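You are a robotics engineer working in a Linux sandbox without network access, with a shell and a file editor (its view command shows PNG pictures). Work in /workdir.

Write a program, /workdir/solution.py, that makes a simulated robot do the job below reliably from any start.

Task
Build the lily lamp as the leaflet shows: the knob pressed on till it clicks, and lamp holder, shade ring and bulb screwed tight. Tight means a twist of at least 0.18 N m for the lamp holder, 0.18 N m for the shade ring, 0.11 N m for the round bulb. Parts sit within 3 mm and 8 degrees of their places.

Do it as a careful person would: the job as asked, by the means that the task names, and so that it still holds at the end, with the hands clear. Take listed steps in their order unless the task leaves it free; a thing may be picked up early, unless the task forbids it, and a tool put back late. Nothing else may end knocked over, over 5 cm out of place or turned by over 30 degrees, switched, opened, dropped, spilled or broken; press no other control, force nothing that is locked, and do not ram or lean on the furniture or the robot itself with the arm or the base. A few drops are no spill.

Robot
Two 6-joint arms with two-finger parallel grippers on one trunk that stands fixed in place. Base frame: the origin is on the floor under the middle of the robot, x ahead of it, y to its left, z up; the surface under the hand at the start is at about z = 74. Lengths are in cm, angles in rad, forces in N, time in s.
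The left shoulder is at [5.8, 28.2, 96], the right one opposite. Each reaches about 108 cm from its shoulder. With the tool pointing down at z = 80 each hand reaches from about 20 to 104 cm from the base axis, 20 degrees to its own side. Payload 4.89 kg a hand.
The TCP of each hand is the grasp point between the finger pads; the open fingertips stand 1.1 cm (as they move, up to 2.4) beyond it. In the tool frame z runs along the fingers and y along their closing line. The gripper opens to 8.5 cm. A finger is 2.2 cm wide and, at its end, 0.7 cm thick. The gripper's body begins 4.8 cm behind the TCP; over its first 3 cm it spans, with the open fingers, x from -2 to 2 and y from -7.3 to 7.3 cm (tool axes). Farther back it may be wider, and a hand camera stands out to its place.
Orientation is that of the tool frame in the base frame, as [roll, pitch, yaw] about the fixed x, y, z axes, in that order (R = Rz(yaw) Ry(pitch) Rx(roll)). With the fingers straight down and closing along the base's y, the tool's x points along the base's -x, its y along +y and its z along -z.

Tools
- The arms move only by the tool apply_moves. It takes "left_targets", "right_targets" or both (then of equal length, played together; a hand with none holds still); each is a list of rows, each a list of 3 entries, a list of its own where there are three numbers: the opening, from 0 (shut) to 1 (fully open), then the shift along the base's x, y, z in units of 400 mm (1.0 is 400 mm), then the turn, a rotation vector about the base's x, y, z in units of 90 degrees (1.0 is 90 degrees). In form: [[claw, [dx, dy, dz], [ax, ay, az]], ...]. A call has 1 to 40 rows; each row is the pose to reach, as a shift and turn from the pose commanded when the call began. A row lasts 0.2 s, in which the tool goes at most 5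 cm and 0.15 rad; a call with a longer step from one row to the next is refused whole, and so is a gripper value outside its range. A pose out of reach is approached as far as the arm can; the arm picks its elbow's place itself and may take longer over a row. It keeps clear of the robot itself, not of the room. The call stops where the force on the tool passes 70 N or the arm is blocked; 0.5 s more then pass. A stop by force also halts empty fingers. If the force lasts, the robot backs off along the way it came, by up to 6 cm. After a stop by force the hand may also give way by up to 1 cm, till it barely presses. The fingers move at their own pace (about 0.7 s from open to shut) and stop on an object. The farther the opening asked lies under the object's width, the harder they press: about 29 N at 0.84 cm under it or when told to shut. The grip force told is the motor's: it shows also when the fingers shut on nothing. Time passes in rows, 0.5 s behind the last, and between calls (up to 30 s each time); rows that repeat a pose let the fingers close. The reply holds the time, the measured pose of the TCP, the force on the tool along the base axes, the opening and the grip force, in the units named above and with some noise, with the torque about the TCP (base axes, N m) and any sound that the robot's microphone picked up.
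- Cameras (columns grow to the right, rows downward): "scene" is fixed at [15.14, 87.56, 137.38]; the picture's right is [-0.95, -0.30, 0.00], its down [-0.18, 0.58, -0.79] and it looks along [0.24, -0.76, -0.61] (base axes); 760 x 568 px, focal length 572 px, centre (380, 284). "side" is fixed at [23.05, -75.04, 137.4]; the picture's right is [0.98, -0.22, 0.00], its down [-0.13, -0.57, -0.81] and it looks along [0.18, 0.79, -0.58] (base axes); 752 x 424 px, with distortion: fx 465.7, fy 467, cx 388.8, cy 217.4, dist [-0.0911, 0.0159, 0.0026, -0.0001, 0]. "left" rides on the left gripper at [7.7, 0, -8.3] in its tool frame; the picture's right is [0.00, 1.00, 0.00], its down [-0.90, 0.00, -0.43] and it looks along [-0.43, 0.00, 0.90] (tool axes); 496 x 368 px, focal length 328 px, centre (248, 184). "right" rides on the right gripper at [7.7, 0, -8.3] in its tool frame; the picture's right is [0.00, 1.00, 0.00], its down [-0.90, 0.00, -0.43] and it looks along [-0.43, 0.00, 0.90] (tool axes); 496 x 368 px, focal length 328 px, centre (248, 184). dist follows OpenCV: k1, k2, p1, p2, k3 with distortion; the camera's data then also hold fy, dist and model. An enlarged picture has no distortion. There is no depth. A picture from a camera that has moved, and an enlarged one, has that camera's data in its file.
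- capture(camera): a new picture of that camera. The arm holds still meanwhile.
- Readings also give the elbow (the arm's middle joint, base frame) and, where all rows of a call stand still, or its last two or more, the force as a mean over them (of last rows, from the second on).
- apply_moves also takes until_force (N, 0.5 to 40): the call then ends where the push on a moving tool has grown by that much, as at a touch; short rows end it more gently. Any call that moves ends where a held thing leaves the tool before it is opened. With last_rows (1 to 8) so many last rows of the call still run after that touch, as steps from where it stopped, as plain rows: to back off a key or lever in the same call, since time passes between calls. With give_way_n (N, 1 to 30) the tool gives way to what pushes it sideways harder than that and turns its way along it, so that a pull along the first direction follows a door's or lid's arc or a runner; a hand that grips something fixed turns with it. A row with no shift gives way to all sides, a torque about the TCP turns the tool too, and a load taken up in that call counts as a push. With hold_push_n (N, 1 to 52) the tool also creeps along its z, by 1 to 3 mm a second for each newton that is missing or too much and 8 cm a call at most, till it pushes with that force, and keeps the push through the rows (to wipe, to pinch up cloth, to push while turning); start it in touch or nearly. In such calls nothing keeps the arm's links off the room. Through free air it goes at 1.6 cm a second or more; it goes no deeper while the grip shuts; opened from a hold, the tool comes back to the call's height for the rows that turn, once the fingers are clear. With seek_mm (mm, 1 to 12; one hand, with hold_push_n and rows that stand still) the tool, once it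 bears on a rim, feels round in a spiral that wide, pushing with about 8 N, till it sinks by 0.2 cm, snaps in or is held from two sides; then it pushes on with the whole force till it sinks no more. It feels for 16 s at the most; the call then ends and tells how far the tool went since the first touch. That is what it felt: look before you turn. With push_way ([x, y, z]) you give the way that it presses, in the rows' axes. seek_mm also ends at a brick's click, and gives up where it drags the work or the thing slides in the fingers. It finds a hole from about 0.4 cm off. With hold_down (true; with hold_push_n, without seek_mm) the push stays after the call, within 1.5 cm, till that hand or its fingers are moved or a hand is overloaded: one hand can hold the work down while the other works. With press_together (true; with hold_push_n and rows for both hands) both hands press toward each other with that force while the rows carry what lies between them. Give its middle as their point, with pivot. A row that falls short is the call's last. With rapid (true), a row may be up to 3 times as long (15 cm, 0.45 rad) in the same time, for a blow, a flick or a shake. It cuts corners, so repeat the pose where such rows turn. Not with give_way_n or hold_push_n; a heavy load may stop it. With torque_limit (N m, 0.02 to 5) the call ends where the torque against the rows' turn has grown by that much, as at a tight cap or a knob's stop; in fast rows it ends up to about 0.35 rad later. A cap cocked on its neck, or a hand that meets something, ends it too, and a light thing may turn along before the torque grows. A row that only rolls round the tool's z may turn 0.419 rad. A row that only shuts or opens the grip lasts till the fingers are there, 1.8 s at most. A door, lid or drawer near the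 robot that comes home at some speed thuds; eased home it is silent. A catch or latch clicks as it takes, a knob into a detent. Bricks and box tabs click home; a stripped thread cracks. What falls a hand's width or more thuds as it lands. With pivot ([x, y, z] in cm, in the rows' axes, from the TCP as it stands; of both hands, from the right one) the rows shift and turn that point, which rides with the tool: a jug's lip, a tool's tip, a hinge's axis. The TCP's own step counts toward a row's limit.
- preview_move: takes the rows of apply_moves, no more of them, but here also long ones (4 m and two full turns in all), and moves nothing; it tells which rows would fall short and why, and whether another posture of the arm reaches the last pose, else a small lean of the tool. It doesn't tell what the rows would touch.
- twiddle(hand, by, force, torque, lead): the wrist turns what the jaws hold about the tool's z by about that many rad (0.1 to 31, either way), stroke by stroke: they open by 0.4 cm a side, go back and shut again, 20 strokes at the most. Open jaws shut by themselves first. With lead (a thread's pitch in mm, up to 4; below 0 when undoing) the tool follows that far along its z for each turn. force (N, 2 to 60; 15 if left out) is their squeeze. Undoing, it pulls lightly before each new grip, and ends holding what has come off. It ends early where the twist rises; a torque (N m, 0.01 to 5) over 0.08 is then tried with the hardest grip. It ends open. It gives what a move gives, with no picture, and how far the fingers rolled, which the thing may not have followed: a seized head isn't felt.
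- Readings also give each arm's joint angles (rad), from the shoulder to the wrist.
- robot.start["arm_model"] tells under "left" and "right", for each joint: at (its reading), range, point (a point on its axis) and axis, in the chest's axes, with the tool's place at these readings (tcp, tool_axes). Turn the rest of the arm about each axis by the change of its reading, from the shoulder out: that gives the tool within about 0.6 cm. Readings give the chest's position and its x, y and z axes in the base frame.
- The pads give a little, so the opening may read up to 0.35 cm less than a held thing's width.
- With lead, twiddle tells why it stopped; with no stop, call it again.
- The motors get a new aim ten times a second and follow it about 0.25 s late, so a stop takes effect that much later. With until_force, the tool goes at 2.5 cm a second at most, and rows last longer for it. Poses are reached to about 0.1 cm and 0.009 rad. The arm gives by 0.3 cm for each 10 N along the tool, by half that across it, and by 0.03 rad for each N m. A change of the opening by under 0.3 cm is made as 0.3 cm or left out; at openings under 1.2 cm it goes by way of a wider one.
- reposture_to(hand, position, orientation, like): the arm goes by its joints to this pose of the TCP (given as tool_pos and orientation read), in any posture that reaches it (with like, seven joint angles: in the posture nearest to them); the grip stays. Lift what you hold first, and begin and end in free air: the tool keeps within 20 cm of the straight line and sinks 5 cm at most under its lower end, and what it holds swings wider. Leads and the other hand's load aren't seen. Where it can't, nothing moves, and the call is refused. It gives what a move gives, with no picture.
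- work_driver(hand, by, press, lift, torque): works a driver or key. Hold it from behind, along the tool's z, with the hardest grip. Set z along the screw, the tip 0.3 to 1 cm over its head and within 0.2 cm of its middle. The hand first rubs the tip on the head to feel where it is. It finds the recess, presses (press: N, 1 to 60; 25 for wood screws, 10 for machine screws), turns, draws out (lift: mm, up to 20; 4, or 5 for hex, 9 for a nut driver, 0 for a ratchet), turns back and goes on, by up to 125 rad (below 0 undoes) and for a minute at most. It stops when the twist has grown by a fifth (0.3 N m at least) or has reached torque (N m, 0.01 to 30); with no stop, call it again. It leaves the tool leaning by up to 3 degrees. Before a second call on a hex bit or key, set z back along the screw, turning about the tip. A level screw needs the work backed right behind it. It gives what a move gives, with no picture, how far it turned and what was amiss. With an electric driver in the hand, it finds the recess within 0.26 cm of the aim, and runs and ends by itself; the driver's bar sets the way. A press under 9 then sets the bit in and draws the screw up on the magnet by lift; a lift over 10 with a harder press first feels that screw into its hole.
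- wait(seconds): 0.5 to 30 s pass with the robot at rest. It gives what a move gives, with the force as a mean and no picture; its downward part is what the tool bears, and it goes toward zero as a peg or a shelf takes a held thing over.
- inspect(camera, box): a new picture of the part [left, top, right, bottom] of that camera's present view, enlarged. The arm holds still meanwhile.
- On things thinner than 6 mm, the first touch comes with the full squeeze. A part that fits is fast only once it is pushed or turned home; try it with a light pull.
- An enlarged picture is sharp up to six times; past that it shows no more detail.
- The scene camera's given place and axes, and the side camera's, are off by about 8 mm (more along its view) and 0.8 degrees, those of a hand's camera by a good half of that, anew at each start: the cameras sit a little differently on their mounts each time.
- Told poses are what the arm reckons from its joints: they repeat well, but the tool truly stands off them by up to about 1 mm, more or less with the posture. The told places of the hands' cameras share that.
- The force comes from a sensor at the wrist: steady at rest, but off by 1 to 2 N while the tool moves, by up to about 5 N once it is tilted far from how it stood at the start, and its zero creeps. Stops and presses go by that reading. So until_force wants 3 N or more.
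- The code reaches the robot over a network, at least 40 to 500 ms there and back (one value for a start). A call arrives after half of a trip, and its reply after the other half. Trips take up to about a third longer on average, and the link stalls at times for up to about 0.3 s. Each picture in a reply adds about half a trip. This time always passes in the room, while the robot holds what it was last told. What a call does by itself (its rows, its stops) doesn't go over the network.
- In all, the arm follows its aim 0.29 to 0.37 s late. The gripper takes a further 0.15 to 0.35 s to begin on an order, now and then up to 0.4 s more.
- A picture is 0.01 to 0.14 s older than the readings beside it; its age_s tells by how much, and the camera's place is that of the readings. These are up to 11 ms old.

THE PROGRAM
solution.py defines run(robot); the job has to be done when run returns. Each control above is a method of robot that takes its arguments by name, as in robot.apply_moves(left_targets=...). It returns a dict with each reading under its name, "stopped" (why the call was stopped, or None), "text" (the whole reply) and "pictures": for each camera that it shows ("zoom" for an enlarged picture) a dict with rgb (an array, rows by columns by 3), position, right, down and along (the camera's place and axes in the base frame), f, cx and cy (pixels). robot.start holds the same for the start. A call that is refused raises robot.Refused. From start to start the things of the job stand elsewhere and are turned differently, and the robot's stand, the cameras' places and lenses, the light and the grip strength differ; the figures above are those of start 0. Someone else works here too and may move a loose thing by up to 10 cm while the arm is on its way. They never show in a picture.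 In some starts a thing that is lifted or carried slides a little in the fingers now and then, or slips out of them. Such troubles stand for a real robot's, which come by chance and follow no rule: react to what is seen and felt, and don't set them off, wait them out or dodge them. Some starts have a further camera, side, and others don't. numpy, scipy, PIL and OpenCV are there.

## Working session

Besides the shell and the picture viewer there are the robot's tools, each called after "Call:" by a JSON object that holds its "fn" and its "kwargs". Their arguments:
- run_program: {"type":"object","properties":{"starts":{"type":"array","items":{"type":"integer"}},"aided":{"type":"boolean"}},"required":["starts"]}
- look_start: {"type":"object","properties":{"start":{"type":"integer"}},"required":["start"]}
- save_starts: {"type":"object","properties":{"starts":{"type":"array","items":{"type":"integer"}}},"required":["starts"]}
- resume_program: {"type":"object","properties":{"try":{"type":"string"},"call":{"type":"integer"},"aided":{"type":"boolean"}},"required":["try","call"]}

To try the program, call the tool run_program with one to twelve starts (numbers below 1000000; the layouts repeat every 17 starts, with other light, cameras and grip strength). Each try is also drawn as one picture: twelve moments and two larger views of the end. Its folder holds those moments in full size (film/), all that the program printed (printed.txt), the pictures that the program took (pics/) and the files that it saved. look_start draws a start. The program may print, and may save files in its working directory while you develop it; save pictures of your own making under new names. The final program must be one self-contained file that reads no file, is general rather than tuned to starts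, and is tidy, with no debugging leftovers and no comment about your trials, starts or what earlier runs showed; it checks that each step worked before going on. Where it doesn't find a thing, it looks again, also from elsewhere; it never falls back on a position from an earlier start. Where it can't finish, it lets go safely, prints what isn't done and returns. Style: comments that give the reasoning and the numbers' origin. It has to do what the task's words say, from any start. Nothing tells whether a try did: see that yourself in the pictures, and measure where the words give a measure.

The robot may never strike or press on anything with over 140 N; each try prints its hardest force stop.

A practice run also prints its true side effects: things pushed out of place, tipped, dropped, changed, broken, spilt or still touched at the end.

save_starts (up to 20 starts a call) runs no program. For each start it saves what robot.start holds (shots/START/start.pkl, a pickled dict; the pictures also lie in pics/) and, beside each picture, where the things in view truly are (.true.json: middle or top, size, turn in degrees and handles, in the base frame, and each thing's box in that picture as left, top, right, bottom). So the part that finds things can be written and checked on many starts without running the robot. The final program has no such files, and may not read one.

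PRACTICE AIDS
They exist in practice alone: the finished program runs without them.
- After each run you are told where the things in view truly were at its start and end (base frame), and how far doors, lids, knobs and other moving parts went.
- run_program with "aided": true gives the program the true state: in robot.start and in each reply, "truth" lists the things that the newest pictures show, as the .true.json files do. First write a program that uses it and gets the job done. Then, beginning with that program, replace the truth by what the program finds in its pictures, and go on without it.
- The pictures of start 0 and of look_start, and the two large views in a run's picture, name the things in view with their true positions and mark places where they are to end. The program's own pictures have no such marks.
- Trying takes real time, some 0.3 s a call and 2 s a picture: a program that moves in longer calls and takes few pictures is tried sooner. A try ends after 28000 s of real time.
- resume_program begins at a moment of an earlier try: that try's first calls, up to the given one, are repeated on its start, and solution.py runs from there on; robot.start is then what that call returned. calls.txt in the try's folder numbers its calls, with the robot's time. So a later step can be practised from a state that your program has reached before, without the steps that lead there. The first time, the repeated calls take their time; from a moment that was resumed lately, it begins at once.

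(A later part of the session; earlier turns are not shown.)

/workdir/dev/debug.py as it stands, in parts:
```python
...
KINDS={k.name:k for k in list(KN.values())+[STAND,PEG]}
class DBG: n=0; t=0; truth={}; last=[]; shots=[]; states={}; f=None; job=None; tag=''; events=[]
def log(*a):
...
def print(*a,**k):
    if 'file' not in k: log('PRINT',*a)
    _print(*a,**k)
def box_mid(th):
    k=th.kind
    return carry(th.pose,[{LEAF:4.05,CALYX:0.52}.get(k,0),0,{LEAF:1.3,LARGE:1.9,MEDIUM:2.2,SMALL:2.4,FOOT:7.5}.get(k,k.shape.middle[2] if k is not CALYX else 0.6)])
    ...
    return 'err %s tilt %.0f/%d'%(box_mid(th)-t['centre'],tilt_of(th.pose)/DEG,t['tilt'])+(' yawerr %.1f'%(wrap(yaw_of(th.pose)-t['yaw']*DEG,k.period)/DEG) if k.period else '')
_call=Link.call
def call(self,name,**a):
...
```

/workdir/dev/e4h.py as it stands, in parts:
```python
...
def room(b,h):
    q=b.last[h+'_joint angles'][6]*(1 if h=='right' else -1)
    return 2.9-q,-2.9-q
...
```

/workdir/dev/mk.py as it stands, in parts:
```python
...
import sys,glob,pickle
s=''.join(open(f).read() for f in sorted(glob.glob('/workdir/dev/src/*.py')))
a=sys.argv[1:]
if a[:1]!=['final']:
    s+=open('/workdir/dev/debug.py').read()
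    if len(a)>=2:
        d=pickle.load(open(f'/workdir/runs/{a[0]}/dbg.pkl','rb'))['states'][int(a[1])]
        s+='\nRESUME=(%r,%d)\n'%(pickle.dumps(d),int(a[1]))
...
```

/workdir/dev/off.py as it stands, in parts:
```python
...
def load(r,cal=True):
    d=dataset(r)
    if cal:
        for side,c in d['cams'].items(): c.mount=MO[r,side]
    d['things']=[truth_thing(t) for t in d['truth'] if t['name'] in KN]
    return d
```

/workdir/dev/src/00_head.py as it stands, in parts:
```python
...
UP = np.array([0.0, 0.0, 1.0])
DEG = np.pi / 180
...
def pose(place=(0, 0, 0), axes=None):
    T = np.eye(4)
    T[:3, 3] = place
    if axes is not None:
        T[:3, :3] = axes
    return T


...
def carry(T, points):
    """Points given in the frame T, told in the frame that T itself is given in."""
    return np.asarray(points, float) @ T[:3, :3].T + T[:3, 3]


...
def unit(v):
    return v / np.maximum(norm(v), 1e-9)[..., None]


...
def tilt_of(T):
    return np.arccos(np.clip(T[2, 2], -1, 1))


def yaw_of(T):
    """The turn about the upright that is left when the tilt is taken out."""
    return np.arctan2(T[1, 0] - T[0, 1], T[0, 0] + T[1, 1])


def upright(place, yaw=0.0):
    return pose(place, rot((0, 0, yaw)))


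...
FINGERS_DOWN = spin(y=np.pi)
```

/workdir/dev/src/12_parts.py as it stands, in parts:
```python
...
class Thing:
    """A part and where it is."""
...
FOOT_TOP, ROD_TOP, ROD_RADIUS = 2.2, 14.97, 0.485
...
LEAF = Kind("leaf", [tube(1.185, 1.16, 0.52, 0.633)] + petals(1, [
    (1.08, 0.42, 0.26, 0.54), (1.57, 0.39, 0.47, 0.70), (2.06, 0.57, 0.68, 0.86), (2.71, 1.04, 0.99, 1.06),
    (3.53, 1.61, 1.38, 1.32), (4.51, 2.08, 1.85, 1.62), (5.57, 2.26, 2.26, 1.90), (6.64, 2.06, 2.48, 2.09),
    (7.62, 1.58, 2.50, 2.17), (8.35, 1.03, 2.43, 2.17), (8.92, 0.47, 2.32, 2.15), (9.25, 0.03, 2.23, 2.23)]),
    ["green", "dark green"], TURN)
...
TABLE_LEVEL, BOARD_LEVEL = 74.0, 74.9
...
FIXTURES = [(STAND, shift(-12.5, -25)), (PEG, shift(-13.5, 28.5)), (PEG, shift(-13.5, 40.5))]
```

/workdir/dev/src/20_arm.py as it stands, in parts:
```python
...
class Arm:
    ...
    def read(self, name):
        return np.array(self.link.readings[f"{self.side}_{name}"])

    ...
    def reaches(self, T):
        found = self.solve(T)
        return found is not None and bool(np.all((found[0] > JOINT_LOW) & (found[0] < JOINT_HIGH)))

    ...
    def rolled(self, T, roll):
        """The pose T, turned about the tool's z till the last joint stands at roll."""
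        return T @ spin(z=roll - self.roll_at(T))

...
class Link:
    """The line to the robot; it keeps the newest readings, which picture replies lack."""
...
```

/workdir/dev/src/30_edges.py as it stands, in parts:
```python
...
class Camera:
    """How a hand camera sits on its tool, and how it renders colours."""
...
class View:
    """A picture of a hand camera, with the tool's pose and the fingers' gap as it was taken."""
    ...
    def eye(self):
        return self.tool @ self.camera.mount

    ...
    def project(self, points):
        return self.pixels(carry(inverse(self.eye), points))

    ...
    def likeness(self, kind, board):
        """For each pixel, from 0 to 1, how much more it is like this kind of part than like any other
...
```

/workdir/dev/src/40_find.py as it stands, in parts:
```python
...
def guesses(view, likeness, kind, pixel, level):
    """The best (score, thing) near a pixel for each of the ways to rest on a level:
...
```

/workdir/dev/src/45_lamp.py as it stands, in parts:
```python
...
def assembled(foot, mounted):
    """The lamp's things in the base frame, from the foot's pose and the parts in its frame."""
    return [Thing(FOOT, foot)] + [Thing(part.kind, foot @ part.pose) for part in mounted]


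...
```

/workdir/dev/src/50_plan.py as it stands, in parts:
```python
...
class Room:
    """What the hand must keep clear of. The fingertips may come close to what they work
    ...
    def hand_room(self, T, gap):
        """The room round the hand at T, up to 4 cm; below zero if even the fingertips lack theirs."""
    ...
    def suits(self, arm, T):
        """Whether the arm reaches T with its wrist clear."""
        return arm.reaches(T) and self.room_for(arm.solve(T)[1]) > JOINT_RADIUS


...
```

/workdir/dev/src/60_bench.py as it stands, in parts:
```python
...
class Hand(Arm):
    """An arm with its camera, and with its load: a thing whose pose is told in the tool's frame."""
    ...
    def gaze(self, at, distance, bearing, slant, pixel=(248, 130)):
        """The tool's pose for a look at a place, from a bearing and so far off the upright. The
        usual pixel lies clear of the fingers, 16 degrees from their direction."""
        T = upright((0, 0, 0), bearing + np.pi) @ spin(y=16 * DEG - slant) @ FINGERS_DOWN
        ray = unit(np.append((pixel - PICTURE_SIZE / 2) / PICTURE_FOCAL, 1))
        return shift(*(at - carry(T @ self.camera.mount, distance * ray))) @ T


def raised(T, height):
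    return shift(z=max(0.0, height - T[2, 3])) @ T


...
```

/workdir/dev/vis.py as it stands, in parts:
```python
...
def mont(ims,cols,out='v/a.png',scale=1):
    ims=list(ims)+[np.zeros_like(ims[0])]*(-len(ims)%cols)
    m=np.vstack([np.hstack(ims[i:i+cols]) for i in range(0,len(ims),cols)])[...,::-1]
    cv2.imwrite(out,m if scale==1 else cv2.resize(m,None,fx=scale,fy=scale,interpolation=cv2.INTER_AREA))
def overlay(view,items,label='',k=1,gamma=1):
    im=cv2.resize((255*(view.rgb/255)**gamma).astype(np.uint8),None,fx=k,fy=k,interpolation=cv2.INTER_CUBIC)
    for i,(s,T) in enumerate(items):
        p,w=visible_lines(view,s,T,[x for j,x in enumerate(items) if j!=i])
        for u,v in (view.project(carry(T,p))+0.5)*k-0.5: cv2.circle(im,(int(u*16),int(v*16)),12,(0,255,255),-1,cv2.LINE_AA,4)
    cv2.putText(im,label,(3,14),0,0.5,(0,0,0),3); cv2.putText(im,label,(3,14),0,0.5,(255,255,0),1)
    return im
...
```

```bash
cd /workdir; cat runs/016_start17/log.txt | cut -c1-210 | head -150
```

```text
   4    8.2 board [45.56 10.53] -0.05 foot [49.06  9.53]
  17   44.3 calib left [ 0.6  -0.16  0.2 ] [-0.26 -0.21  0.16] err [-0.08 -0.08  0.  ] tilt 0/0 yawerr 0.0
  30   79.8 calib right [-0.41 -0.39 -0.4 ] [ 0.03 -0.08 -0.26] err [0.03 0.   0.  ] tilt 0/0 yawerr 0.1
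  30   79.8 == take_stock
  49  136.0 examine leaf [30.15 48.42 77.06] -> [29.81 48.37 75.82] tilt 5 err [ 0.02 -0.02  0.07] tilt 5/5 yawerr 0.3
  53  145.4 examine sleeve [39.07 45.93 76.28] -> [39.09 45.91 76.29] tilt 0 err [-0.01 -0.09 -0.01] tilt 0/0
  57  151.5 examine large whorl [50.99 41.38 76.68] -> [50.96 41.42 76.7 ] tilt 0 err [-0.04 -0.08  0.  ] tilt 0/0 yawerr 0.1
  61  161.2 examine leaf [26.6  33.99 75.22] -> [26.57 34.01 75.25] tilt 0 err [-0.04 -0.07  0.  ] tilt 0/0 yawerr -0.1
  65  170.1 examine lamp holder [45.66 24.76 77.36] -> [45.65 24.73 77.36] tilt 0 err [-0.05 -0.07  0.06] tilt 0/0
  69  179.3 examine sleeve [25.68 23.92 75.57] -> [25.6  24.02 75.09] tilt 90 err [-0.    0.02 -0.01] tilt 90/90
  73  188.8 examine calyx [56.79 23.89 75.44] -> [56.75 23.81 75.48] tilt 0 err [0.26 0.82 0.  ] tilt 0/0 yawerr -0.1
  77  195.6 examine knob [38.58 20.59 76.13] -> [38.57 20.64 75.7 ] tilt 0 err [-0.03 -0.06 -0.  ] tilt 0/0
  81  204.7 examine shade ring [28.81  7.45 75.48] -> [28.69  7.46 75.49] tilt 0 err [-0.11 -0.04 -0.01] tilt 0/0
  86  220.1 examine sleeve [39.78 -8.21 76.28] -> [39.74 -8.19 76.29] tilt 0 err [ 0.04  0.01 -0.01] tilt 0/0
  90  226.2 examine medium whorl [53.03 -8.47 77.03] -> [53.05 -8.49 77.03] tilt 0 err [0.05 0.01 0.  ] tilt 0/0 yawerr 0.2
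  94  234.8 examine bulb [ 29.32 -15.69  75.64] -> [ 29.55 -15.64  76.53] tilt 72 err [ 0.05 -0.04  0.03] tilt 72/71
  98  244.1 examine small whorl [ 39.03 -30.35  77.17] -> [ 39.06 -30.32  77.18] tilt 0 err [ 0.06 -0.02  0.  ] tilt 0/0 yawerr -0.1
  98  244.1 stock 13 + 0
  98  244.1 == mount 0 knob
 103  257.3     fit_lamp n 462 worth 0.70
 103  257.3   sight left moved [-0.12 -0.12] -0.38 err [-0.08 -0.12  0.  ] tilt 0/0 yawerr -0.3
 103  257.3   take knob left [38.57 20.64 75.7 ] lean 10 10 cost 0.75
 106  263.0     fit take worth 0.73 shift [-0.04 -0.    0.  ] turn [ 0.    0.   -0.32]
 106  263.0     agreement 0.91
 109  274.6   took gap 2.16
 111  277.8     fit measure_load worth 0.79 shift [0.11 0.04 0.1 ] turn [ 0.28 -0.95  0.48]
 111  277.8   load moved [ 0.13 -0.01 -0.08] [ 0.12  0.99 -0.47] old err [-0.1  -0.13  0.02] tilt 0/0 new err [ 0.01 -0.09  0.12] tilt 1/0
 112  277.8     fit_lamp n 178 worth 0.79
 112  277.8   aim moved [0.03 0.03] 0.52 err [-0.05 -0.08  0.  ] tilt 0/0 yawerr 0.2
 114  282.3   stopped stopped in row 10 (left hand): the force on the tool changed by as much as was asked; the commanded pose now lies on the row's line, as far along as the tool got
 114  282.3     feel True (3.5, 0.1) bottom [-2.57 -3.36  3.09] F [ 0.1  0.3 -0.2]
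 117  286.8   stopped stopped in row 8 (left hand): the force on the tool changed by as much as was asked; the commanded pose now lies on the row's line, as far along as the tool got
 117  286.8     feel True (3.5, 0.1) bottom [-2.46 -3.39  3.2 ] F [-0.6  0.2  0.4]
 120  292.3     feel False (3.5, 0.1) bottom [-2.54 -3.32  2.55] F [ 0.5 -2.6  0.7]
 121  296.4   heard snap
 121  296.4   stopped stopped in row 17 (left hand): the force on the tool changed by as much as was asked; the commanded pose now lies on the row's line, as far along as the tool got
 121  296.4     feel True (25, 0.1) bottom [-2.48 -3.32  2.01] F [-0.8 -0.4  1.4]
 127  308.7     fit_lamp n 758 worth 0.72
 127  308.7   sight left moved [-0.06  0.01] 0.55 err [-0.11 -0.07  0.  ] tilt 0/0 yawerr 0.8
 127  308.7     fit confirm worth 0.76 shift [-0.05  0.05  0.19] turn [-1.37 -0.26 -1.05]
 127  308.7   confirm err [-0.06 -0.11 -0.  ] tilt 0/0
 127  308.7 == mount 1 sleeve
 132  326.4     fit_lamp n 773 worth 0.73
 132  326.4   sight right moved [0.11 0.08] 0.16 err [-0.    0.01  0.  ] tilt 0/0 yawerr 0.9
 132  326.4   take sleeve right [39.74 -8.19 76.29] lean 30 30 cost 1.69
 135  334.9     fit take worth 0.87 shift [-0.01  0.02  0.  ] turn [-0.   -0.   -0.03]
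 135  334.9     agreement 0.76
 138  346.4   took gap 2.16
 140  349.3     fit measure_load worth 0.85 shift [ 0.03 -0.01  0.07] turn [-0.01  0.1   0.56]
 140  349.3   load moved [ 0.06 -0.01 -0.04] [ 0.23 -0.09 -0.52] old err [ 0.    0.01 -0.  ] tilt 0/0 new err [0.04 0.   0.06] tilt 0/0
 141  349.3     fit_lamp n 137 worth 0.82
 141  349.3   aim moved [-0.   -0.03] -0.10 err [-0.   -0.03  0.  ] tilt 0/0 yawerr 0.8
 143  354.6     feel False (3.5, 0.1) bottom [-0.01 -0.01 14.33] F [3.6 1.1 1.6]
 144  361.5     feel False (10, 0.4) bottom [0.01 0.   2.6 ] F [ 0.8 -1.1  0.7]
 145  363.8   stopped stopped in row 8 (right hand): the force on the tool changed by as much as was asked; the commanded pose now lies on the row's line, as far along as the tool got
 145  363.8     feel True (5, 0.1) bottom [0.02 0.   2.26] F [ 1.1 -0.5  1.2]
 151  376.0     fit_lamp n 740 worth 0.76
 151  376.0   sight right moved [0.02 0.06] -0.34 err [0.02 0.03 0.  ] tilt 0/0 yawerr 0.5
 151  376.0     fit confirm worth 0.82 shift [-0.01 -0.03 -0.01] turn [ 0.11 -0.99 -0.79]
 151  376.0   confirm err [ 0.02  0.03 -0.01] tilt 0/0
 151  376.0 == mount 2 leaf
 156  392.8     fit_lamp n 722 worth 0.71
 156  392.8   sight left moved [-0.11 -0.11] -0.09 err [-0.09 -0.08  0.  ] tilt 0/0 yawerr 0.4
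 156  392.8   take leaf left [29.81 48.37 75.82] lean 25 30 cost 1.60
 159  399.5     fit take worth 0.83 shift [-0.06 -0.01 -0.  ] turn [-0.   -0.    0.34]
 159  399.5     agreement 0.60
 162  410.8   took gap 2.31
 164  415.4     fit measure_load worth 0.82 shift [0.02 0.03 0.13] turn [ 1.33  0.13 -0.32]
 164  415.4   load moved [-0.01 -0.   -0.05] [-0.17 -1.33  0.28] old err [-0.05 -0.15  0.09] tilt 0/1 yawerr 0.4 new err [-0.03 -0.12  0.22] tilt 2/1 yawerr 0.0
 165  415.4     fit_lamp n 295 worth 0.80
 165  415.4   aim moved [-0.05  0.01] -0.93 err [-0.14 -0.07  0.  ] tilt 0/0 yawerr -0.5
 167  420.7     feel False (3.5, 0.1) bottom [ 0.03 -0.01 14.3 ] F [-0.7  0.5  0.5]
 168  426.0     feel False (10, 0.4) bottom [ 0.06 -0.05  5.54] F [-0.5  0.6  0.6]
 169  428.1   stopped stopped in row 7 (left hand): the force on the tool changed by as much as was asked; the commanded pose now lies on the row's line, as far along as the tool got
 169  428.1     feel True (5, 0.1) bottom [0.02 0.02 5.17] F [-0.4  0.5  1.1]
 175  440.5     fit_lamp n 681 worth 0.71
 175  440.5   sight left moved [ 0.04 -0.02] 1.19 err [-0.1  -0.09  0.  ] tilt 0/0 yawerr 0.7
 175  440.5     fit confirm worth 0.78 shift [0.01 0.01 0.01] turn [-0.24  0.62 -0.5 ]
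 175  440.5   confirm err [-0.13 -0.1   0.  ] tilt 0/0 yawerr 0.7
 175  440.5 == mount 3 sleeve
 175  440.5   take sleeve left [39.09 45.91 76.29] lean 30 30 cost 1.85
 178  449.2     fit take worth 0.85 shift [-0.01  0.01  0.  ] turn [-0.    0.   -0.05]
 178  449.2     agreement 0.76
 181  460.8   took gap 2.20
 183  464.7     fit measure_load worth 0.80 shift [-0.   -0.01  0.06] turn [-0.12 -0.21  0.56]
 183  464.7   load moved [ 0.03 -0.01 -0.05] [ 0.28 -0.24 -0.49] old err [-0.02 -0.08  0.02] tilt 0/0 new err [-0.03 -0.09  0.08] tilt 0/0
 184  464.7     fit_lamp n 148 worth 0.72
 184  464.7   aim moved [ 0.04 -0.02] -0.55 err [-0.06 -0.1   0.  ] tilt 0/0 yawerr 0.1
 186  470.0     feel False (3.5, 0.1) bottom [-0.05  0.04 14.24] F [0.  0.7 0.4]
 187  474.7     feel False (10, 0.4) bottom [0.02 0.01 6.72] F [0.  0.5 0.8]
 188  477.0   stopped stopped in row 9 (left hand): the force on the tool changed by as much as was asked; the commanded pose now lies on the row's line, as far along as the tool got
 188  477.0     feel True (5, 0.1) bottom [-0.01 -0.01  6.29] F [-0.3  1.1  1.7]
 194  486.9     fit_lamp n 649 worth 0.73
 194  486.9   sight left moved [-0.04  0.02] 0.08 err [-0.1  -0.08  0.  ] tilt 0/0 yawerr 0.2
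 194  486.9     fit confirm worth 0.73 shift [ 0.05  0.01 -0.07] turn [0.42 0.01 2.41]
 194  486.9   confirm err [-0.1  -0.08 -0.01] tilt 0/0
 194  486.9 == mount 4 leaf
 194  486.9   take leaf left [26.57 34.01 75.25] lean 50 50 cost 2.97
 197  496.1     fit take worth 0.72 shift [-0.01  0.01  0.  ] turn [ 0.01  0.02 -0.02]
 197  496.1     agreement 0.84
 200  507.7   took gap 2.35
 202  515.2     fit measure_load worth 0.50 shift [0.09 0.06 0.17] turn [0.04 1.2  1.54]
 202  515.2   load moved [ 0.15 -0.02 -0.15] [ 1.27 -1.19 -0.88] old err [-0.63 -0.33  0.15] tilt 0/4 yawerr -8.8 new err [-0.54 -0.27  0.32] tilt 1/4 yawerr -7.2
 203  515.2     fit_lamp n 20 worth 0.75
 203  515.2   aim moved [0. 0.] 0.00 err [-0.1  -0.08  0.  ] tilt 0/0 yawerr 0.2
 205  520.5     feel False (3.5, 0.1) bottom [ 0.04 -0.   14.26] F [ 0.1 -0.6 -1.2]
 206  523.8     feel False (10, 0.4) bottom [0.01 0.02 9.5 ] F [-0.3 -0.8 -1.6]
 207  526.1   stopped stopped in row 9 (left hand): the force on the tool changed by as much as was asked; the commanded pose now lies on the row's line, as far along as the tool got
 207  526.1     feel True (5, 0.1) bottom [ 0.03 -0.01  9.17] F [ 0.1 -0.7 -0.8]
 213  539.2     fit_lamp n 623 worth 0.71
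 213  539.2   sight left moved [-0.01 -0.02] 0.35 err [-0.1 -0.1  0. ] tilt 0/0 yawerr 0.5
 213  539.2     fit confirm worth 0.72 shift [0.47 0.26 0.04] turn [ 0.9  -0.35  7.39]
 213  539.2   confirm err [-0.58 -0.3   0.  ] tilt 0/0 yawerr -7.5
 213  539.2 == mount 5 sleeve
 213  539.2   take sleeve left [25.6  24.02 75.09] lean 50 40 cost 2.37
 216  546.5     fit take worth 0.77 shift [-0.01 -0.03 -0.  ] turn [-0.    0.01 -0.53]
 216  546.5     agreement 0.84
 219  557.9   took gap 2.11
 221  562.8     fit measure_load worth 0.79 shift [ 0.17  0.02 -0.03] turn [ 0.47 -1.69  0.41]
 221  562.8   load moved [-0.11 -0.03  0.13] [-0.26 -1.76 -0.3 ] old err [-0.08 -0.05  0.05] tilt 0/179 new err [ 0.09 -0.03  0.02] tilt 2/179
 222  562.8     fit_lamp n 65 worth 0.80
 222  562.8   aim moved [-0.01  0.01] -0.00 err [-0.11 -0.09  0.  ] tilt 0/0 yawerr 0.5
 224  567.2   stopped stopped in row 10 (left hand): the force on the tool changed by as much as was asked; the commanded pose now lies on the row's line, as far along as the tool got
 224  567.2     feel True (3.5, 0.1) bottom [ 0.07  0.01 14.85] F [ 0.5 -0.3 -0.4]
 227  572.9     feel False (3.5, 0.1) bottom [ 0.21 -0.01 14.24] F [ 0.1  0.2 -0.7]
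 228  575.6     feel False (10, 0.4) bottom [ 0.23  0.03 10.65] F [-0.3 -0.2 -0.8]
 229  578.2   stopped stopped in row 10 (left hand): the force on the tool changed by as much as was asked; the commanded pose now lies on the row's line, as far along as the tool got
 229  578.2     feel True (5, 0.1) bottom [ 0.19  0.02 10.2 ] F [ 0.5 -0.3 -0.1]
 235  588.2     fit_lamp n 587 worth 0.71
 235  588.2   sight left moved [ 0.04 -0.02] -0.41 err [-0.08 -0.11  0.  ] tilt 0/0 yawerr 0.1
 235  588.2     fit confirm worth 0.69 shift [ 0.   -0.02 -0.1 ] turn [ 0.28  0.48 -2.13]
 235  588.2   confirm err [-0.08 -0.11 -0.01] tilt 0/180
 235  588.2 == mount 6 calyx
 235  588.2   take calyx left [56.75 23.81 75.48] lean 0 0 cost 0.30
 238  596.9     fit take worth 0.86 shift [ 0.    0.01 -0.  ] turn [-0.   -0.    0.01]
 238  596.9     agreement 0.79
 241  608.9   took gap 2.53
 243  611.6     fit measure_load worth 0.70 shift [ 0.01 -0.02  0.04] turn [ 0.55 -0.48 -0.3 ]
 243  611.6   load moved [ 0.02 -0.01 -0.03] [ 0.29 -0.67  0.3 ] old err [0.22 0.85 0.04] tilt 0/0 yawerr 0.1 new err [0.23 0.83 0.08] tilt 1/0 yawerr -0.2
 244  611.6     fit_lamp n 259 worth 0.74
 244  611.6   aim moved [-0.01  0.04] -0.12 err [-0.09 -0.07  0.  ] tilt 0/0 yawerr -0.0
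 246  617.0     feel False (3.5, 0.1) bottom [-0.01  0.06 14.28] F [-0.4  0.6  0.8]
 247  618.3     feel False (10, 0.4) bottom [ 0.   -0.03 13.53] F [0.3 0.4 2.1]
 248  620.8   stopped stopped in row 10 (left hand): the force on the tool changed by as much as was asked; the commanded pose now lies on the row's line, as far along as the tool got
 248  620.8     feel True (5, 0.1) bottom [ 0.01 -0.01 13.03] F [-0.1  0.5  1.6]
 254  632.1     fit_lamp n 555 worth 0.72
 254  632.1   sight left moved [-0.07  0.01] 1.10 err [-0.16 -0.05  0.  ] tilt 0/0 yawerr 1.1
 254  632.1     fit confirm worth 0.70 shift [ 0.05 -0.06 -0.02] turn [-0.5   0.17 -1.13]
 254  632.1   confirm err [0.14 0.88 0.  ] tilt 0/0 yawerr 1.1
 254  632.1 == mount 7 lamp holder
```

```bash
cd /workdir && for s in 26 29; do grep -A14 "mount 0" runs/016_start$s/log.txt | cut -c1-210; done; grep -A12 "mount 4" runs/016_start22/log.txt | cut -c1-200;  grep examine runs/016_start2*/log.txt | cut -d' ' -f3- | cut -c1-200
```

```text
  98  230.8 == mount 0 knob
 103  244.6     fit_lamp n 463 worth 0.73
 103  244.6   sight left moved [0.25 0.  ] 0.36 err [0.06 0.04 0.  ] tilt 0/0 yawerr 0.5
 103  244.6   take knob left [49.45 20.83 75.7 ] lean 10 10 cost 0.75
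 106  249.9     fit take worth 0.78 shift [ 0.02 -0.    0.  ] turn [-0.    0.   -0.27]
 106  249.9     agreement 0.91
 109  261.7   took gap 2.16
 111  265.5     fit measure_load worth 0.82 shift [-0.09 -0.    0.17] turn [-0.    0.86  0.07]
 111  265.5   load moved [ 0.06 -0.   -0.18] [-0.02  0.86 -0.07] old err [ 0.09 -0.01 -0.06] tilt 0/0 new err [-0.   -0.01  0.1 ] tilt 1/0
 112  265.5     fit_lamp n 127 worth 0.74
 112  265.5   aim moved [-0.08 -0.02] -0.06 err [-0.03  0.02  0.  ] tilt 0/0 yawerr 0.5
 114  270.0   stopped stopped in row 10 (left hand): the force on the tool changed by as much as was asked; the commanded pose now lies on the row's line, as far along as the tool got
 114  270.0     feel True (3.5, 0.1) bottom [-2.57 -3.42  3.04] F [-1.2 -0.3 -0.8]
 117  274.6   stopped stopped in row 9 (left hand): the force on the tool changed by as much as was asked; the commanded pose now lies on the row's line, as far along as the tool got
 117  274.6     feel True (3.5, 0.1) bottom [-2.43 -3.42  3.2 ] F [-1.2 -0.2  0.6]
  96  222.1 == mount 0 knob
 101  235.2     fit_lamp n 460 worth 0.72
 101  235.2   sight left moved [0.01 0.02] -0.10 err [ 0.02 -0.03  0.  ] tilt 0/0 yawerr 0.3
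 101  235.2   take knob left [42.86 29.22 75.7 ] lean 10 10 cost 0.75
 104  240.6     fit take worth 0.75 shift [-0.02 -0.    0.  ] turn [-0.    0.    0.18]
 104  240.6     agreement 0.91
 107  252.3   took gap 2.18
 109  255.9     fit measure_load worth 0.77 shift [0.05 0.02 0.09] turn [ 0.18 -0.73  1.23]
 109  255.9   load moved [ 0.06 -0.   -0.08] [ 0.19  0.75 -1.21] old err [0.04 0.02 0.04] tilt 0/1 new err [0.09 0.04 0.13] tilt 1/1
 110  255.9     fit_lamp n 164 worth 0.75
 110  255.9   aim moved [-0.01  0.02] 0.08 err [ 0.01 -0.01  0.  ] tilt 0/0 yawerr 0.4
 112  260.1   stopped stopped in row 10 (left hand): the force on the tool changed by as much as was asked; the commanded pose now lies on the row's line, as far along as the tool got
 112  260.1     feel True (3.5, 0.1) bottom [-2.55 -3.41  3.07] F [0.8 0.  0.5]
 115  264.6   stopped stopped in row 8 (left hand): the force on the tool changed by as much as was asked; the commanded pose now lies on the row's line, as far along as the tool got
 115  264.6     feel True (3.5, 0.1) bottom [-2.42 -3.39  3.19] F [0.1 0.5 0.4]
 183  469.5 == mount 4 leaf
 183  469.5   take leaf right [23.17 43.57 77.61] lean 22 50 cost 3.09
 185  478.2 Traceback (most recent call last):
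  File "solution.py", line 1816, in run
    else: _run(robot)
          ~~~~^^^^^^^
  File "solution.py", line 1711, in run
    Builder(robot).build()
    ~~~~~~~~~~~~~~~~~~~~^^
  File "solution.py", line 1705, in build
    self.mount(STEPS[len(bench.mounted)])
    ~~~~~~~~~~^^^^^^^^^^^^^^^^^^^^^^^^^^^
  File "solution.py", line 1751, in g
49  136.1 examine leaf [22.14 45.06 75.39] -> [23.17 43.57 77.61] tilt 40 err [ 1.15 -1.45  2.85] tilt 40/36 yawerr -135.8
53  147.3 examine sleeve [34.14 42.46 76.28] -> [34.2  42.47 76.29] tilt 0 err [ 0.   -0.03 -0.01] tilt 0/0
57  154.8 examine large whorl [45.93 31.77 76.7 ] -> [45.97 31.81 76.7 ] tilt 0 err [0.07 0.01 0.  ] tilt 0/0 yawerr -0.3
61  164.5 examine leaf [25.39 18.48 76.13] -> [25.44 18.5  76.15] tilt 0 err [0.05 0.02 0.  ] tilt 0/0 yawerr -0.1
65  173.3 examine calyx [51.3  13.95 76.66] -> [51.7  14.18 75.48] tilt 0 err [0.31 0.89 0.  ] tilt 0/0 yawerr -0.4
69  181.0 examine shade ring [32.23  9.08 75.49] -> [32.25  9.02 75.49] tilt 0 err [-0.05 -0.08 -0.01] tilt 0/0
73  190.4 examine bulb [25.59  7.99 76.53] -> [25.64  7.98 76.53] tilt 71 err [ 0.04 -0.02  0.03] tilt 71/71
78  206.3 examine sleeve [34.09 -0.97 76.27] -> [34.08 -0.82 76.29] tilt 0 err [-0.02 -0.02 -0.01] tilt 0/0
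82  213.2 examine sleeve [25.85 -1.62 76.27] -> [25.88 -1.5  76.29] tilt 0 err [-0.02 -0.   -0.01] tilt 0/0
86  223.5 examine lamp holder [ 24.07 -11.41  77.35] -> [ 24.07 -11.41  77.36] tilt 0 err [-0.03 -0.01  0.06] tilt 0/0
90  233.2 examine medium whorl [ 47.78 -18.18  77.04] -> [ 47.75 -18.18  77.03] tilt 0 err [-0.05  0.02  0.  ] tilt 0/0 yawerr -0.1
94  242.3 examine knob [ 28.16 -29.96  76.13] -> [ 28.04 -30.13  75.7 ] tilt 0 err [ 0.04 -0.03 -0.  ] tilt 0/0
98  250.8 examine small whorl [ 47.73 -36.6   77.19] -> [ 47.7  -36.57  77.18] tilt 0 err [-0.    0.03  0.  ] tilt 0/0 yawerr -0.2
49  137.4 examine leaf [42.54 36.02 77.06] -> [42.31 35.86 76.15] tilt 0 err [0.03 0.07 0.  ] tilt 0/0 yawerr -0.1
53  144.1 examine large whorl [61.13 31.6  76.69] -> [61.09 31.56 76.7 ] tilt 0 err [0.09 0.06 0.  ] tilt 0/0 yawerr 0.3
57  150.9 examine leaf [41.11 22.09 76.13] -> [41.08 22.17 76.15] tilt 0 err [ 0.07 -0.03  0.  ] tilt 0/0 yawerr -0.3
61  158.2 examine knob [49.46 20.89 76.13] -> [49.45 20.83 75.7 ] tilt 0 err [ 0.05  0.03 -0.  ] tilt 0/0
65  165.8 examine shade ring [46.43 14.5  75.5 ] -> [46.49 14.54 75.49] tilt 0 err [ 0.09  0.04 -0.01] tilt 0/0
69  173.6 examine calyx [66.89 13.99 75.44] -> [66.83 13.96 75.48] tilt 0 err [0.34 0.97 0.  ] tilt 0/0 yawerr 0.2
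73  181.8 examine sleeve [35.57  9.42 75.58] -> [35.49  9.55 75.09] tilt 90 err [ 0.09 -0.05 -0.01] tilt 90/90
77  188.9 examine lamp holder [45.67  3.18 77.35] -> [45.67  3.22 77.36] tilt 0 err [0.07 0.02 0.06] tilt 0/0
82  203.1 examine sleeve [46.38 -3.29 76.28] -> [46.07 -3.15 76.29] tilt 0 err [-0.13  0.05 -0.01] tilt 0/0
86  209.8 examine sleeve [37.26 -5.21 75.37] -> [36.96 -5.02 75.39] tilt 0 err [-0.14  0.08 -0.01] tilt 0/0
90  217.3 examine medium whorl [ 62.78 -18.37  77.02] -> [ 62.85 -18.41  77.03] tilt 0 err [-0.15  0.09  0.  ] tilt 0/0 yawerr 0.3
94  223.8 examine bulb [ 50.53 -21.    77.09] -> [ 50.58 -20.97  76.53] tilt 71 err [-0.12  0.03  0.03] tilt 71/71
98  230.8 examine small whorl [ 45.7  -39.67  77.17] -> [ 45.81 -39.64  77.17] tilt 0 err [-0.09  0.16 -0.  ] tilt 0/0 yawerr -0.0
47  132.6 examine leaf [39.08 54.39 76.31] -> [39.03 54.44 75.07] tilt 36 err [0.   0.07 0.01] tilt 36/35 yawerr -2.5
51  139.8 examine large whorl [55.34 42.48 76.67] -> [55.37 42.5  76.7 ] tilt 0 err [-0.03 -0.   -0.  ] tilt 0/0 yawerr 0.4
55  146.4 examine knob [42.94 29.12 75.96] -> [42.86 29.22 75.7 ] tilt 0 err [-0.04  0.02 -0.  ] tilt 0/0
59  153.5 examine calyx [61.37 24.92 75.44] -> [61.29 24.97 75.48] tilt 0 err [ 0.3   0.99 -0.  ] tilt 0/0 yawerr 0.3
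63  159.7 examine sleeve [52.04 24.44 76.27] -> [52.07 24.47 76.29] tilt 0 err [-0.03 -0.03 -0.01] tilt 0/0
67  165.7 examine lamp holder [41.49 22.32 77.35] -> [41.55 22.29 77.36] tilt 0 err [ 0.05 -0.01  0.06] tilt 0/0
71  173.3 examine leaf [33.56 19.78 76.12] -> [33.56 19.75 76.15] tilt 0 err [-0.03  0.03  0.  ] tilt 0/0 yawerr 0.3
75  180.6 examine sleeve [41.22 14.79 76.27] -> [41.26 14.8  76.29] tilt 0 err [-0.04 -0.   -0.01] tilt 0/0
79  187.9 examine sleeve [31.1   8.25 75.39] -> [31.02  8.24 75.09] tilt 90 err [ 0.02  0.04 -0.01] tilt 90/90
83  195.8 examine shade ring [41.25  4.67 75.49] -> [41.31  4.71 75.49] tilt 0 err [ 0.11  0.01 -0.01] tilt 0/0
88  209.1 examine medium whorl [57.76 -7.5  77.05] -> [57.75 -7.52 77.03] tilt 0 err [ 0.05 -0.02  0.  ] tilt 0/0 yawerr 0.4
92  215.6 examine bulb [ 39.16 -19.42  77.09] -> [ 39.07 -19.56  76.53] tilt 71 err [-0.03 -0.06  0.03] tilt 71/71
96  222.1 examine small whorl [ 44.38 -32.42  77.16] -> [ 44.43 -32.78  76.98] tilt 17 err [ 0.03 -0.02 -0.1 ] tilt 17/17 yawerr 1.1
```

```bash
cd /workdir && grep -A40 "mount 7" runs/016_start17/log.txt | cut -c1-230 | grep -v "stopped in row.*force on"; ls runs/016_start17/pics | sed -n '5,14p'; cat > dev/rv.py <<'E'
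# review helpers: python -i or exec; rv(run) -> shots with views
import glob,sys,pickle,time,json
for f in sorted(glob.glob('/workdir/dev/src/*.py')): exec(compile(open(f).read(),f,'exec'))
exec(open('/workdir/dev/vis.py').read())
_s=open('/workdir/dev/debug.py').read()
exec(_s[_s.index('KN='):_s.index('class DBG')]); exec(_s[_s.index('def box_mid'):_s.index('_call=Link.call')])
def things(l): return [Thing(KINDS[n],T) for n,T in l]
class Shot(dict):
    @functools.cached_property
    def view(s):
        cam=Camera(); vars(cam).update(s['state']['cams'][s['side']])
        rgb=cv2.imread(s['file'])[...,::-1]
        return View(cam,dict(rgb=rgb,f=s['f'],cx=s['c'][0],cy=s['c'][1]),s['tool'],s['gap'])
    @property
    def lamp(s): return assembled(s['state']['foot'],things(s['state']['mounted']))
    @property
    def loose(s): return things(s['state']['loose'])
    @property
    def board(s): return s['state']['board']
    @property
    def fixtures(s): return [Thing(k,s.board@T) for k,T in FIXTURES]
    @property
    def held(s):
        l=s['state']['loads'][s['side']]; return l and Thing(KINDS[l[0]],s['tool']@l[1])
def rv(run):
    run=glob.glob(f'/workdir/runs/*{run}')[-1] if '/' not in run else run
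    shots=[Shot(s) for s in pickle.load(open(run+'/dbg.pkl','rb'))['shots']]
    files=[f for f in sorted(glob.glob(run+'/pics/*.png'),key=lambda f:int(f.split('/')[-1].split('_')[0])) if '/000_' not in f]
    for s,f in zip(shots,files[-len(shots):]): s['file']=f
    assert len(files)>=len(shots),(len(files),len(shots))
    return {s['n']:s for s in shots}
E
cat > /tmp/a.py <<'E'
exec(open('/workdir/dev/rv.py').read())
S=rv('016_start17'); T=rv('016_start22')
print([(n,s['tag']) for n,s in S.items() if 190<n<215],[(n,s['tag']) for n,s in T.items() if n<52])
ims=[overlay(S[197].view,[t.model for t in S[197].loose if t.kind is LEAF]),overlay(S[202].view,[S[202].held.model])]
lf=[t for t in T[53].loose if t.kind is LEAF]
ims+=[overlay(T[n].view,[t.model for t in lf]) for n in (47,49)]
mont(ims,2)
E
python /tmp/a.py
```

```text
 254  632.1 == mount 7 lamp holder
 254  632.1   take lamp holder left [45.65 24.73 77.36] lean 0 0 cost 0.38
 257  639.1     fit take worth 0.76 shift [-0.01 -0.02  0.  ] turn [-0.   -0.01  0.32]
 257  639.1     agreement 0.88
 260  650.7   took gap 2.75
 262  659.0     fit measure_load worth 0.74 shift [ 0.05 -0.04  0.04] turn [-0.    0.1   2.08]
 262  659.0   load moved [ 0.06 -0.01 -0.04] [-0.07 -0.08 -2.08] old err [-0.06 -0.02 -0.01] tilt 0/0 new err [-0.01 -0.06  0.03] tilt 0/0
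 263  659.0     fit_lamp n 76 worth 0.75
 263  659.0   aim moved [0.05 0.01] -0.03 err [-0.11 -0.04  0.  ] tilt 0/0 yawerr 1.1
 265  663.5     feel True (3.5, 0.1) bottom [-0.02 -0.05 14.71] F [-0.6  0.4  1.5]
 266  674.2     turn False roll 2.75 z 19.13 F [-0.3  0.1  1.2] M [-0.07 -0.06  0.03] gap 2.75
 272  691.6     turn False roll 2.75 z 18.83 F [-0.3  0.5  4. ] M [-0.02 -0.02  0.03] gap 2.75
 278  709.3     turn False roll 2.75 z 18.90 F [-0.7  0.5  3.7] M [-0.03 -0.03  0.03] gap 2.75
 284  730.0     turn False roll 2.75 z 18.90 F [-3.  -0.2  4. ] M [-0.05 -0.1   0.03] gap 2.75
 290  745.1     turn True roll 0.56 z 18.90 F [0.  0.1 1.2] M [-0.03 -0.12 -0.11] gap 2.75
 308  766.7     ramp [0.16 0.18 0.16 0.17 0.18 0.21 0.24 0.28 0.32 0.35]
 314  779.4     fit_lamp n 1149 worth 0.66
 314  779.4   sight left moved [-0.03  0.04] -0.71 err [-0.14 -0.01  0.  ] tilt 0/0 yawerr 0.4
 314  779.4     fit confirm worth 0.63 shift [-0.   -0.01  0.  ] turn [-0.13  0.25  0.03]
 314  779.4   confirm err [-0.14 -0.01  0.06] tilt 0/0
 314  779.4 == mount 8 large whorl
 314  779.4   take large whorl left [50.96 41.42 76.7 ] lean 0 0 cost 0.59
 317  786.1     fit take worth 0.08 shift [-0.01  0.12 -0.  ] turn [-0.    0.   -0.81]
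 317  786.1 Traceback (most recent call last):
  File "solution.py", line 1816, in run
    else: _run(robot)
          ~~~~^^^^^^^
  File "solution.py", line 1711, in run
    Builder(robot).build()
    ~~~~~~~~~~~~~~~~~~~~^^
  File "solution.py", line 1705, in build
    self.mount(STEPS[len(bench.mounted)])
    ~~~~~~~~~~^^^^^^^^^^^^^^^^^^^^^^^^^^^
  File "solution.py", line 1751, in g
    try: r=f(*a,**k)
           ~^^^^^^^^
  File "solution.py", line 1663, in mount
    self.take(plan)
    ~~~~~~~~~^^^^^^
  File "solution.py", line 1751, in g
000_scene.json
000_scene.png
000_side.json
000_side.png
002_left.json
002_left.png
005_right.json
005_right.png
010_zoom.json
010_zoom.png
[(192, 'sight_lamp'), (194, 'sight_lamp'), (197, 'take'), (202, 'measure_load'), (203, 'aim_at_lamp'), (211, 'sight_lamp'), (213, 'sight_lamp')] [(2, 'find_workplace'), (4, 'find_workplace'), (7, 'calibrate_camera'), (9, 'calibrate_camera'), (11, 'calibrate_camera'), (13, 'calibrate_camera'), (15, 'calibrate_camera'), (17, 'calibrate_camera'), (20, 'calibrate_camera'), (22, 'calibrate_camera'), (24, 'calibrate_camera'), (26, 'calibrate_camera'), (28, 'calibrate_camera'), (30, 'calibrate_camera'), (33, 'survey'), (35, 'survey'), (37, 'survey'), (40, 'survey'), (42, 'survey'), (44, 'survey'), (47, 'examine'), (49, 'examine'), (51, 'examine')]
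```

View /workdir/v/a.png

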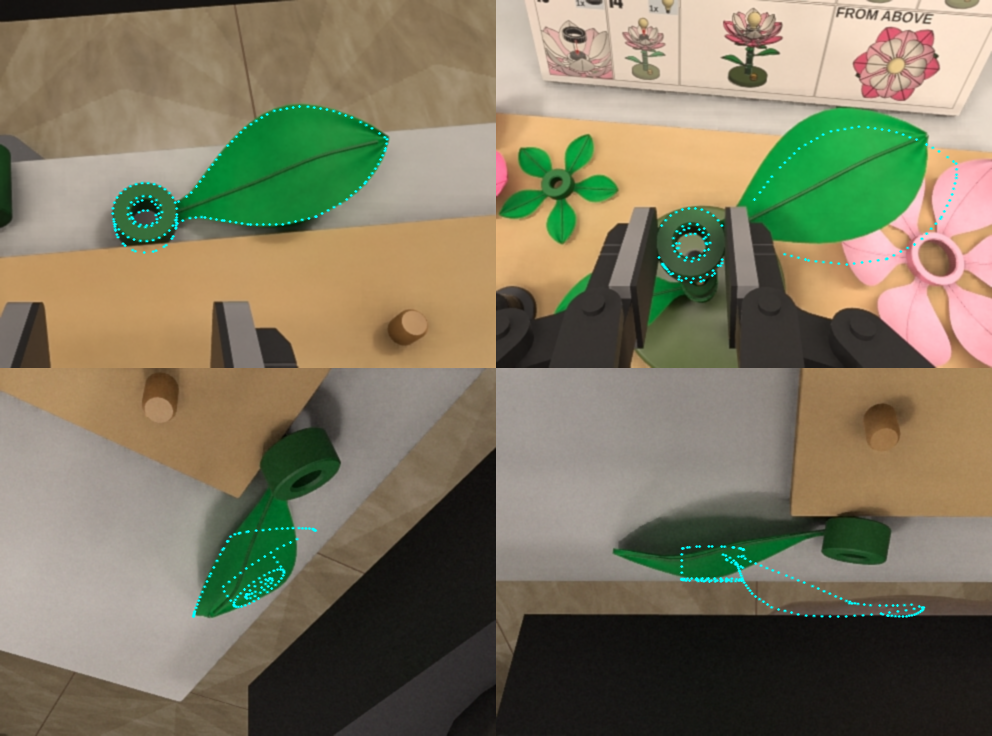

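```bash
cd /workdir && cat > /tmp/a.py <<'E'
exec(open('/workdir/dev/rv.py').read())
T=rv('016_start22'); V=[T[47].view,T[49].view]; B=T[47].board
maps=[v.likeness(LEAF,B) for v in V]
mid=np.array([22.14,45.06,75.39])
for v,m in zip(V,maps):
    print('slant',np.arccos(unit(v.eye[:3,3]-mid)[2])/DEG)
    for sc,g in guesses(v,m,LEAF,v.project(mid),74.0): print(sc,g.middle,tilt_of(g.pose)/DEG,yaw_of(g.pose)/DEG)
print([t for t in T[47]['truth'] if 'leaf' in t['name']])
mont([np.dstack([m*255]*3).astype(np.uint8) for m in maps],2)
E
python /tmp/a.py
```

```text
slant 44.84173278170137
0.53449523 [22.33  44.726 75.25 ] 0.0 90.0
0.70393634 [22.889 43.752 77.384] 36.0 -45.00000000000002
0.67960775 [21.966 44.642 77.177] 144.0 45.0
slant 45.15365605195798
0.51763886 [22.526 44.683 75.25 ] 8.537736462515939e-07 74.99999999999999
0.648637 [24.97  45.682 77.759] 36.0 0.0
0.70040107 [24.522 45.368 77.76 ] 144.0 -15.000000000000039
[{'name': 'stem leaf', 'centre': [22.0, 45.0, 74.8], 'size': [10.5, 4.4, 2.6], 'yaw': 93.0, 'tilt': 36, 'foot_top_z': [71.3, 78.3]}, {'name': 'stem leaf', 'centre': [25.4, 18.5, 76.2], 'size': [10.5, 4.4, 2.6], 'yaw': 58.0, 'tilt': 0, 'foot_top_z': [74.9, 77.5]}]
```

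View /workdir/v/a.png

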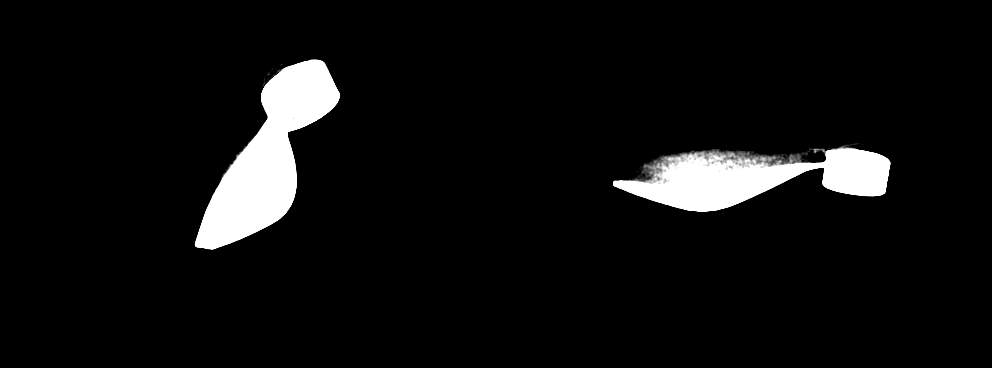

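```bash
cd /workdir && grep -E "calib|board" runs/016_start2[269]/log.txt | cut -c1-200; cat > /tmp/a.py <<'E'
exec(open('/workdir/dev/rv.py').read())
class FakeLink:
    readings={'left_grasp_force':0,'right_grasp_force':0,'left_finger_gap':8.5,'right_finger_gap':8.5}
hands=[Hand(FakeLink,s) for s in ('left','right')]
for F in ((41,0),(41,11),(59,0),(59,11),(71,0),(71,11),(76,5)):
  foot=upright((*F,74.9)); B=upright((F[0]-3,F[1],74.9)); room=Room(B,[],assembled(foot,[])); at=carry(foot,6*UP)
  for hand in hands:
    o=[]
    for roll, distance, slant, pixel in ((-2.4, 27, 16, (248, 130)), (-0.8, 36, 16, (130, 110)), (0.8, 27, 16, (330, 130)),(2.4, 36, 16, (248, 170)), (0, 30, 36, (248, 130)), (0, 30, -4, (248, 130))):
            side = hand.rolled(pose(at + 20 * UP) @ FINGERS_DOWN, roll)[:3, 0]
            T = raised(hand.gaze(at, distance, np.arctan2(side[1], side[0]), slant * DEG, pixel), BOARD_LEVEL + ROD_TOP + 6)
            o.append('%d%d%d'%(hand.reaches(T),room.suits(hand, T),room.hand_room(T, hand.gap) > 2))
    print(F,hand.side,o)
E
python /tmp/a.py
```

```text
runs/016_start22/log.txt:   4    8.0 board [40.79 -0.2 ] -1.15 foot [44.29 -0.27]
runs/016_start22/log.txt:  17   43.8 calib left [-0.26 -0.08 -0.03] [ 0.15 -0.28  0.19] err [ 0.05 -0.    0.  ] tilt 0/0 yawerr -0.3
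runs/016_start22/log.txt:  30   79.7 calib right [-0.18  0.31  0.39] [-0.07 -0.24  0.08] err [0.03 0.03 0.  ] tilt 0/0 yawerr -0.2
runs/016_start26/log.txt:   4    8.5 board [56.02  0.44] 0.29 foot [59.52  0.46]
runs/016_start26/log.txt:  17   45.2 calib left [ 0.42  0.41 -0.25] [-0.01 -0.06  0.13] err [0.08 0.02 0.  ] tilt 0/0 yawerr 0.4
runs/016_start26/log.txt:  30   82.2 calib right [0.38 0.35 0.23] [0.91 0.06 0.07] err [-0.2   0.04  0.  ] tilt 0/0 yawerr 0.2
runs/016_start29/log.txt:   4    8.7 board [51.22 11.29] -0.04 foot [54.72 11.28]
runs/016_start29/log.txt:  17   45.0 calib left [-0.42  0.18  0.83] [-0.03 -0.26 -0.34] err [ 0.01 -0.01  0.  ] tilt 0/0 yawerr 0.5
runs/016_start29/log.txt:  28   77.4 calib right [ 0.18 -0.14  0.21] [ 0.15  0.16 -0.34] err [ 0.01 -0.05  0.  ] tilt 0/0 yawerr 0.4
(41, 0) left ['111', '111', '111', '111', '111', '111']
(41, 0) right ['111', '111', '111', '111', '111', '111']
(41, 11) left ['111', '111', '111', '111', '111', '111']
(41, 11) right ['111', '111', '111', '111', '111', '111']
(59, 0) left ['111', '111', '111', '111', '111', '111']
(59, 0) right ['111', '111', '111', '111', '111', '111']
(59, 11) left ['111', '111', '111', '111', '111', '111']
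(59, 11) right ['111', '111', '111', '111', '111', '001']
(71, 0) left ['111', '111', '111', '111', '111', '001']
(71, 0) right ['111', '111', '111', '111', '111', '001']
(71, 11) left ['111', '111', '111', '111', '111', '001']
(71, 11) right ['111', '111', '111', '001', '111', '001']
(76, 5) left ['111', '111', '111', '111', '111', '001']
(76, 5) right ['111', '111', '111', '001', '111', '001']
```

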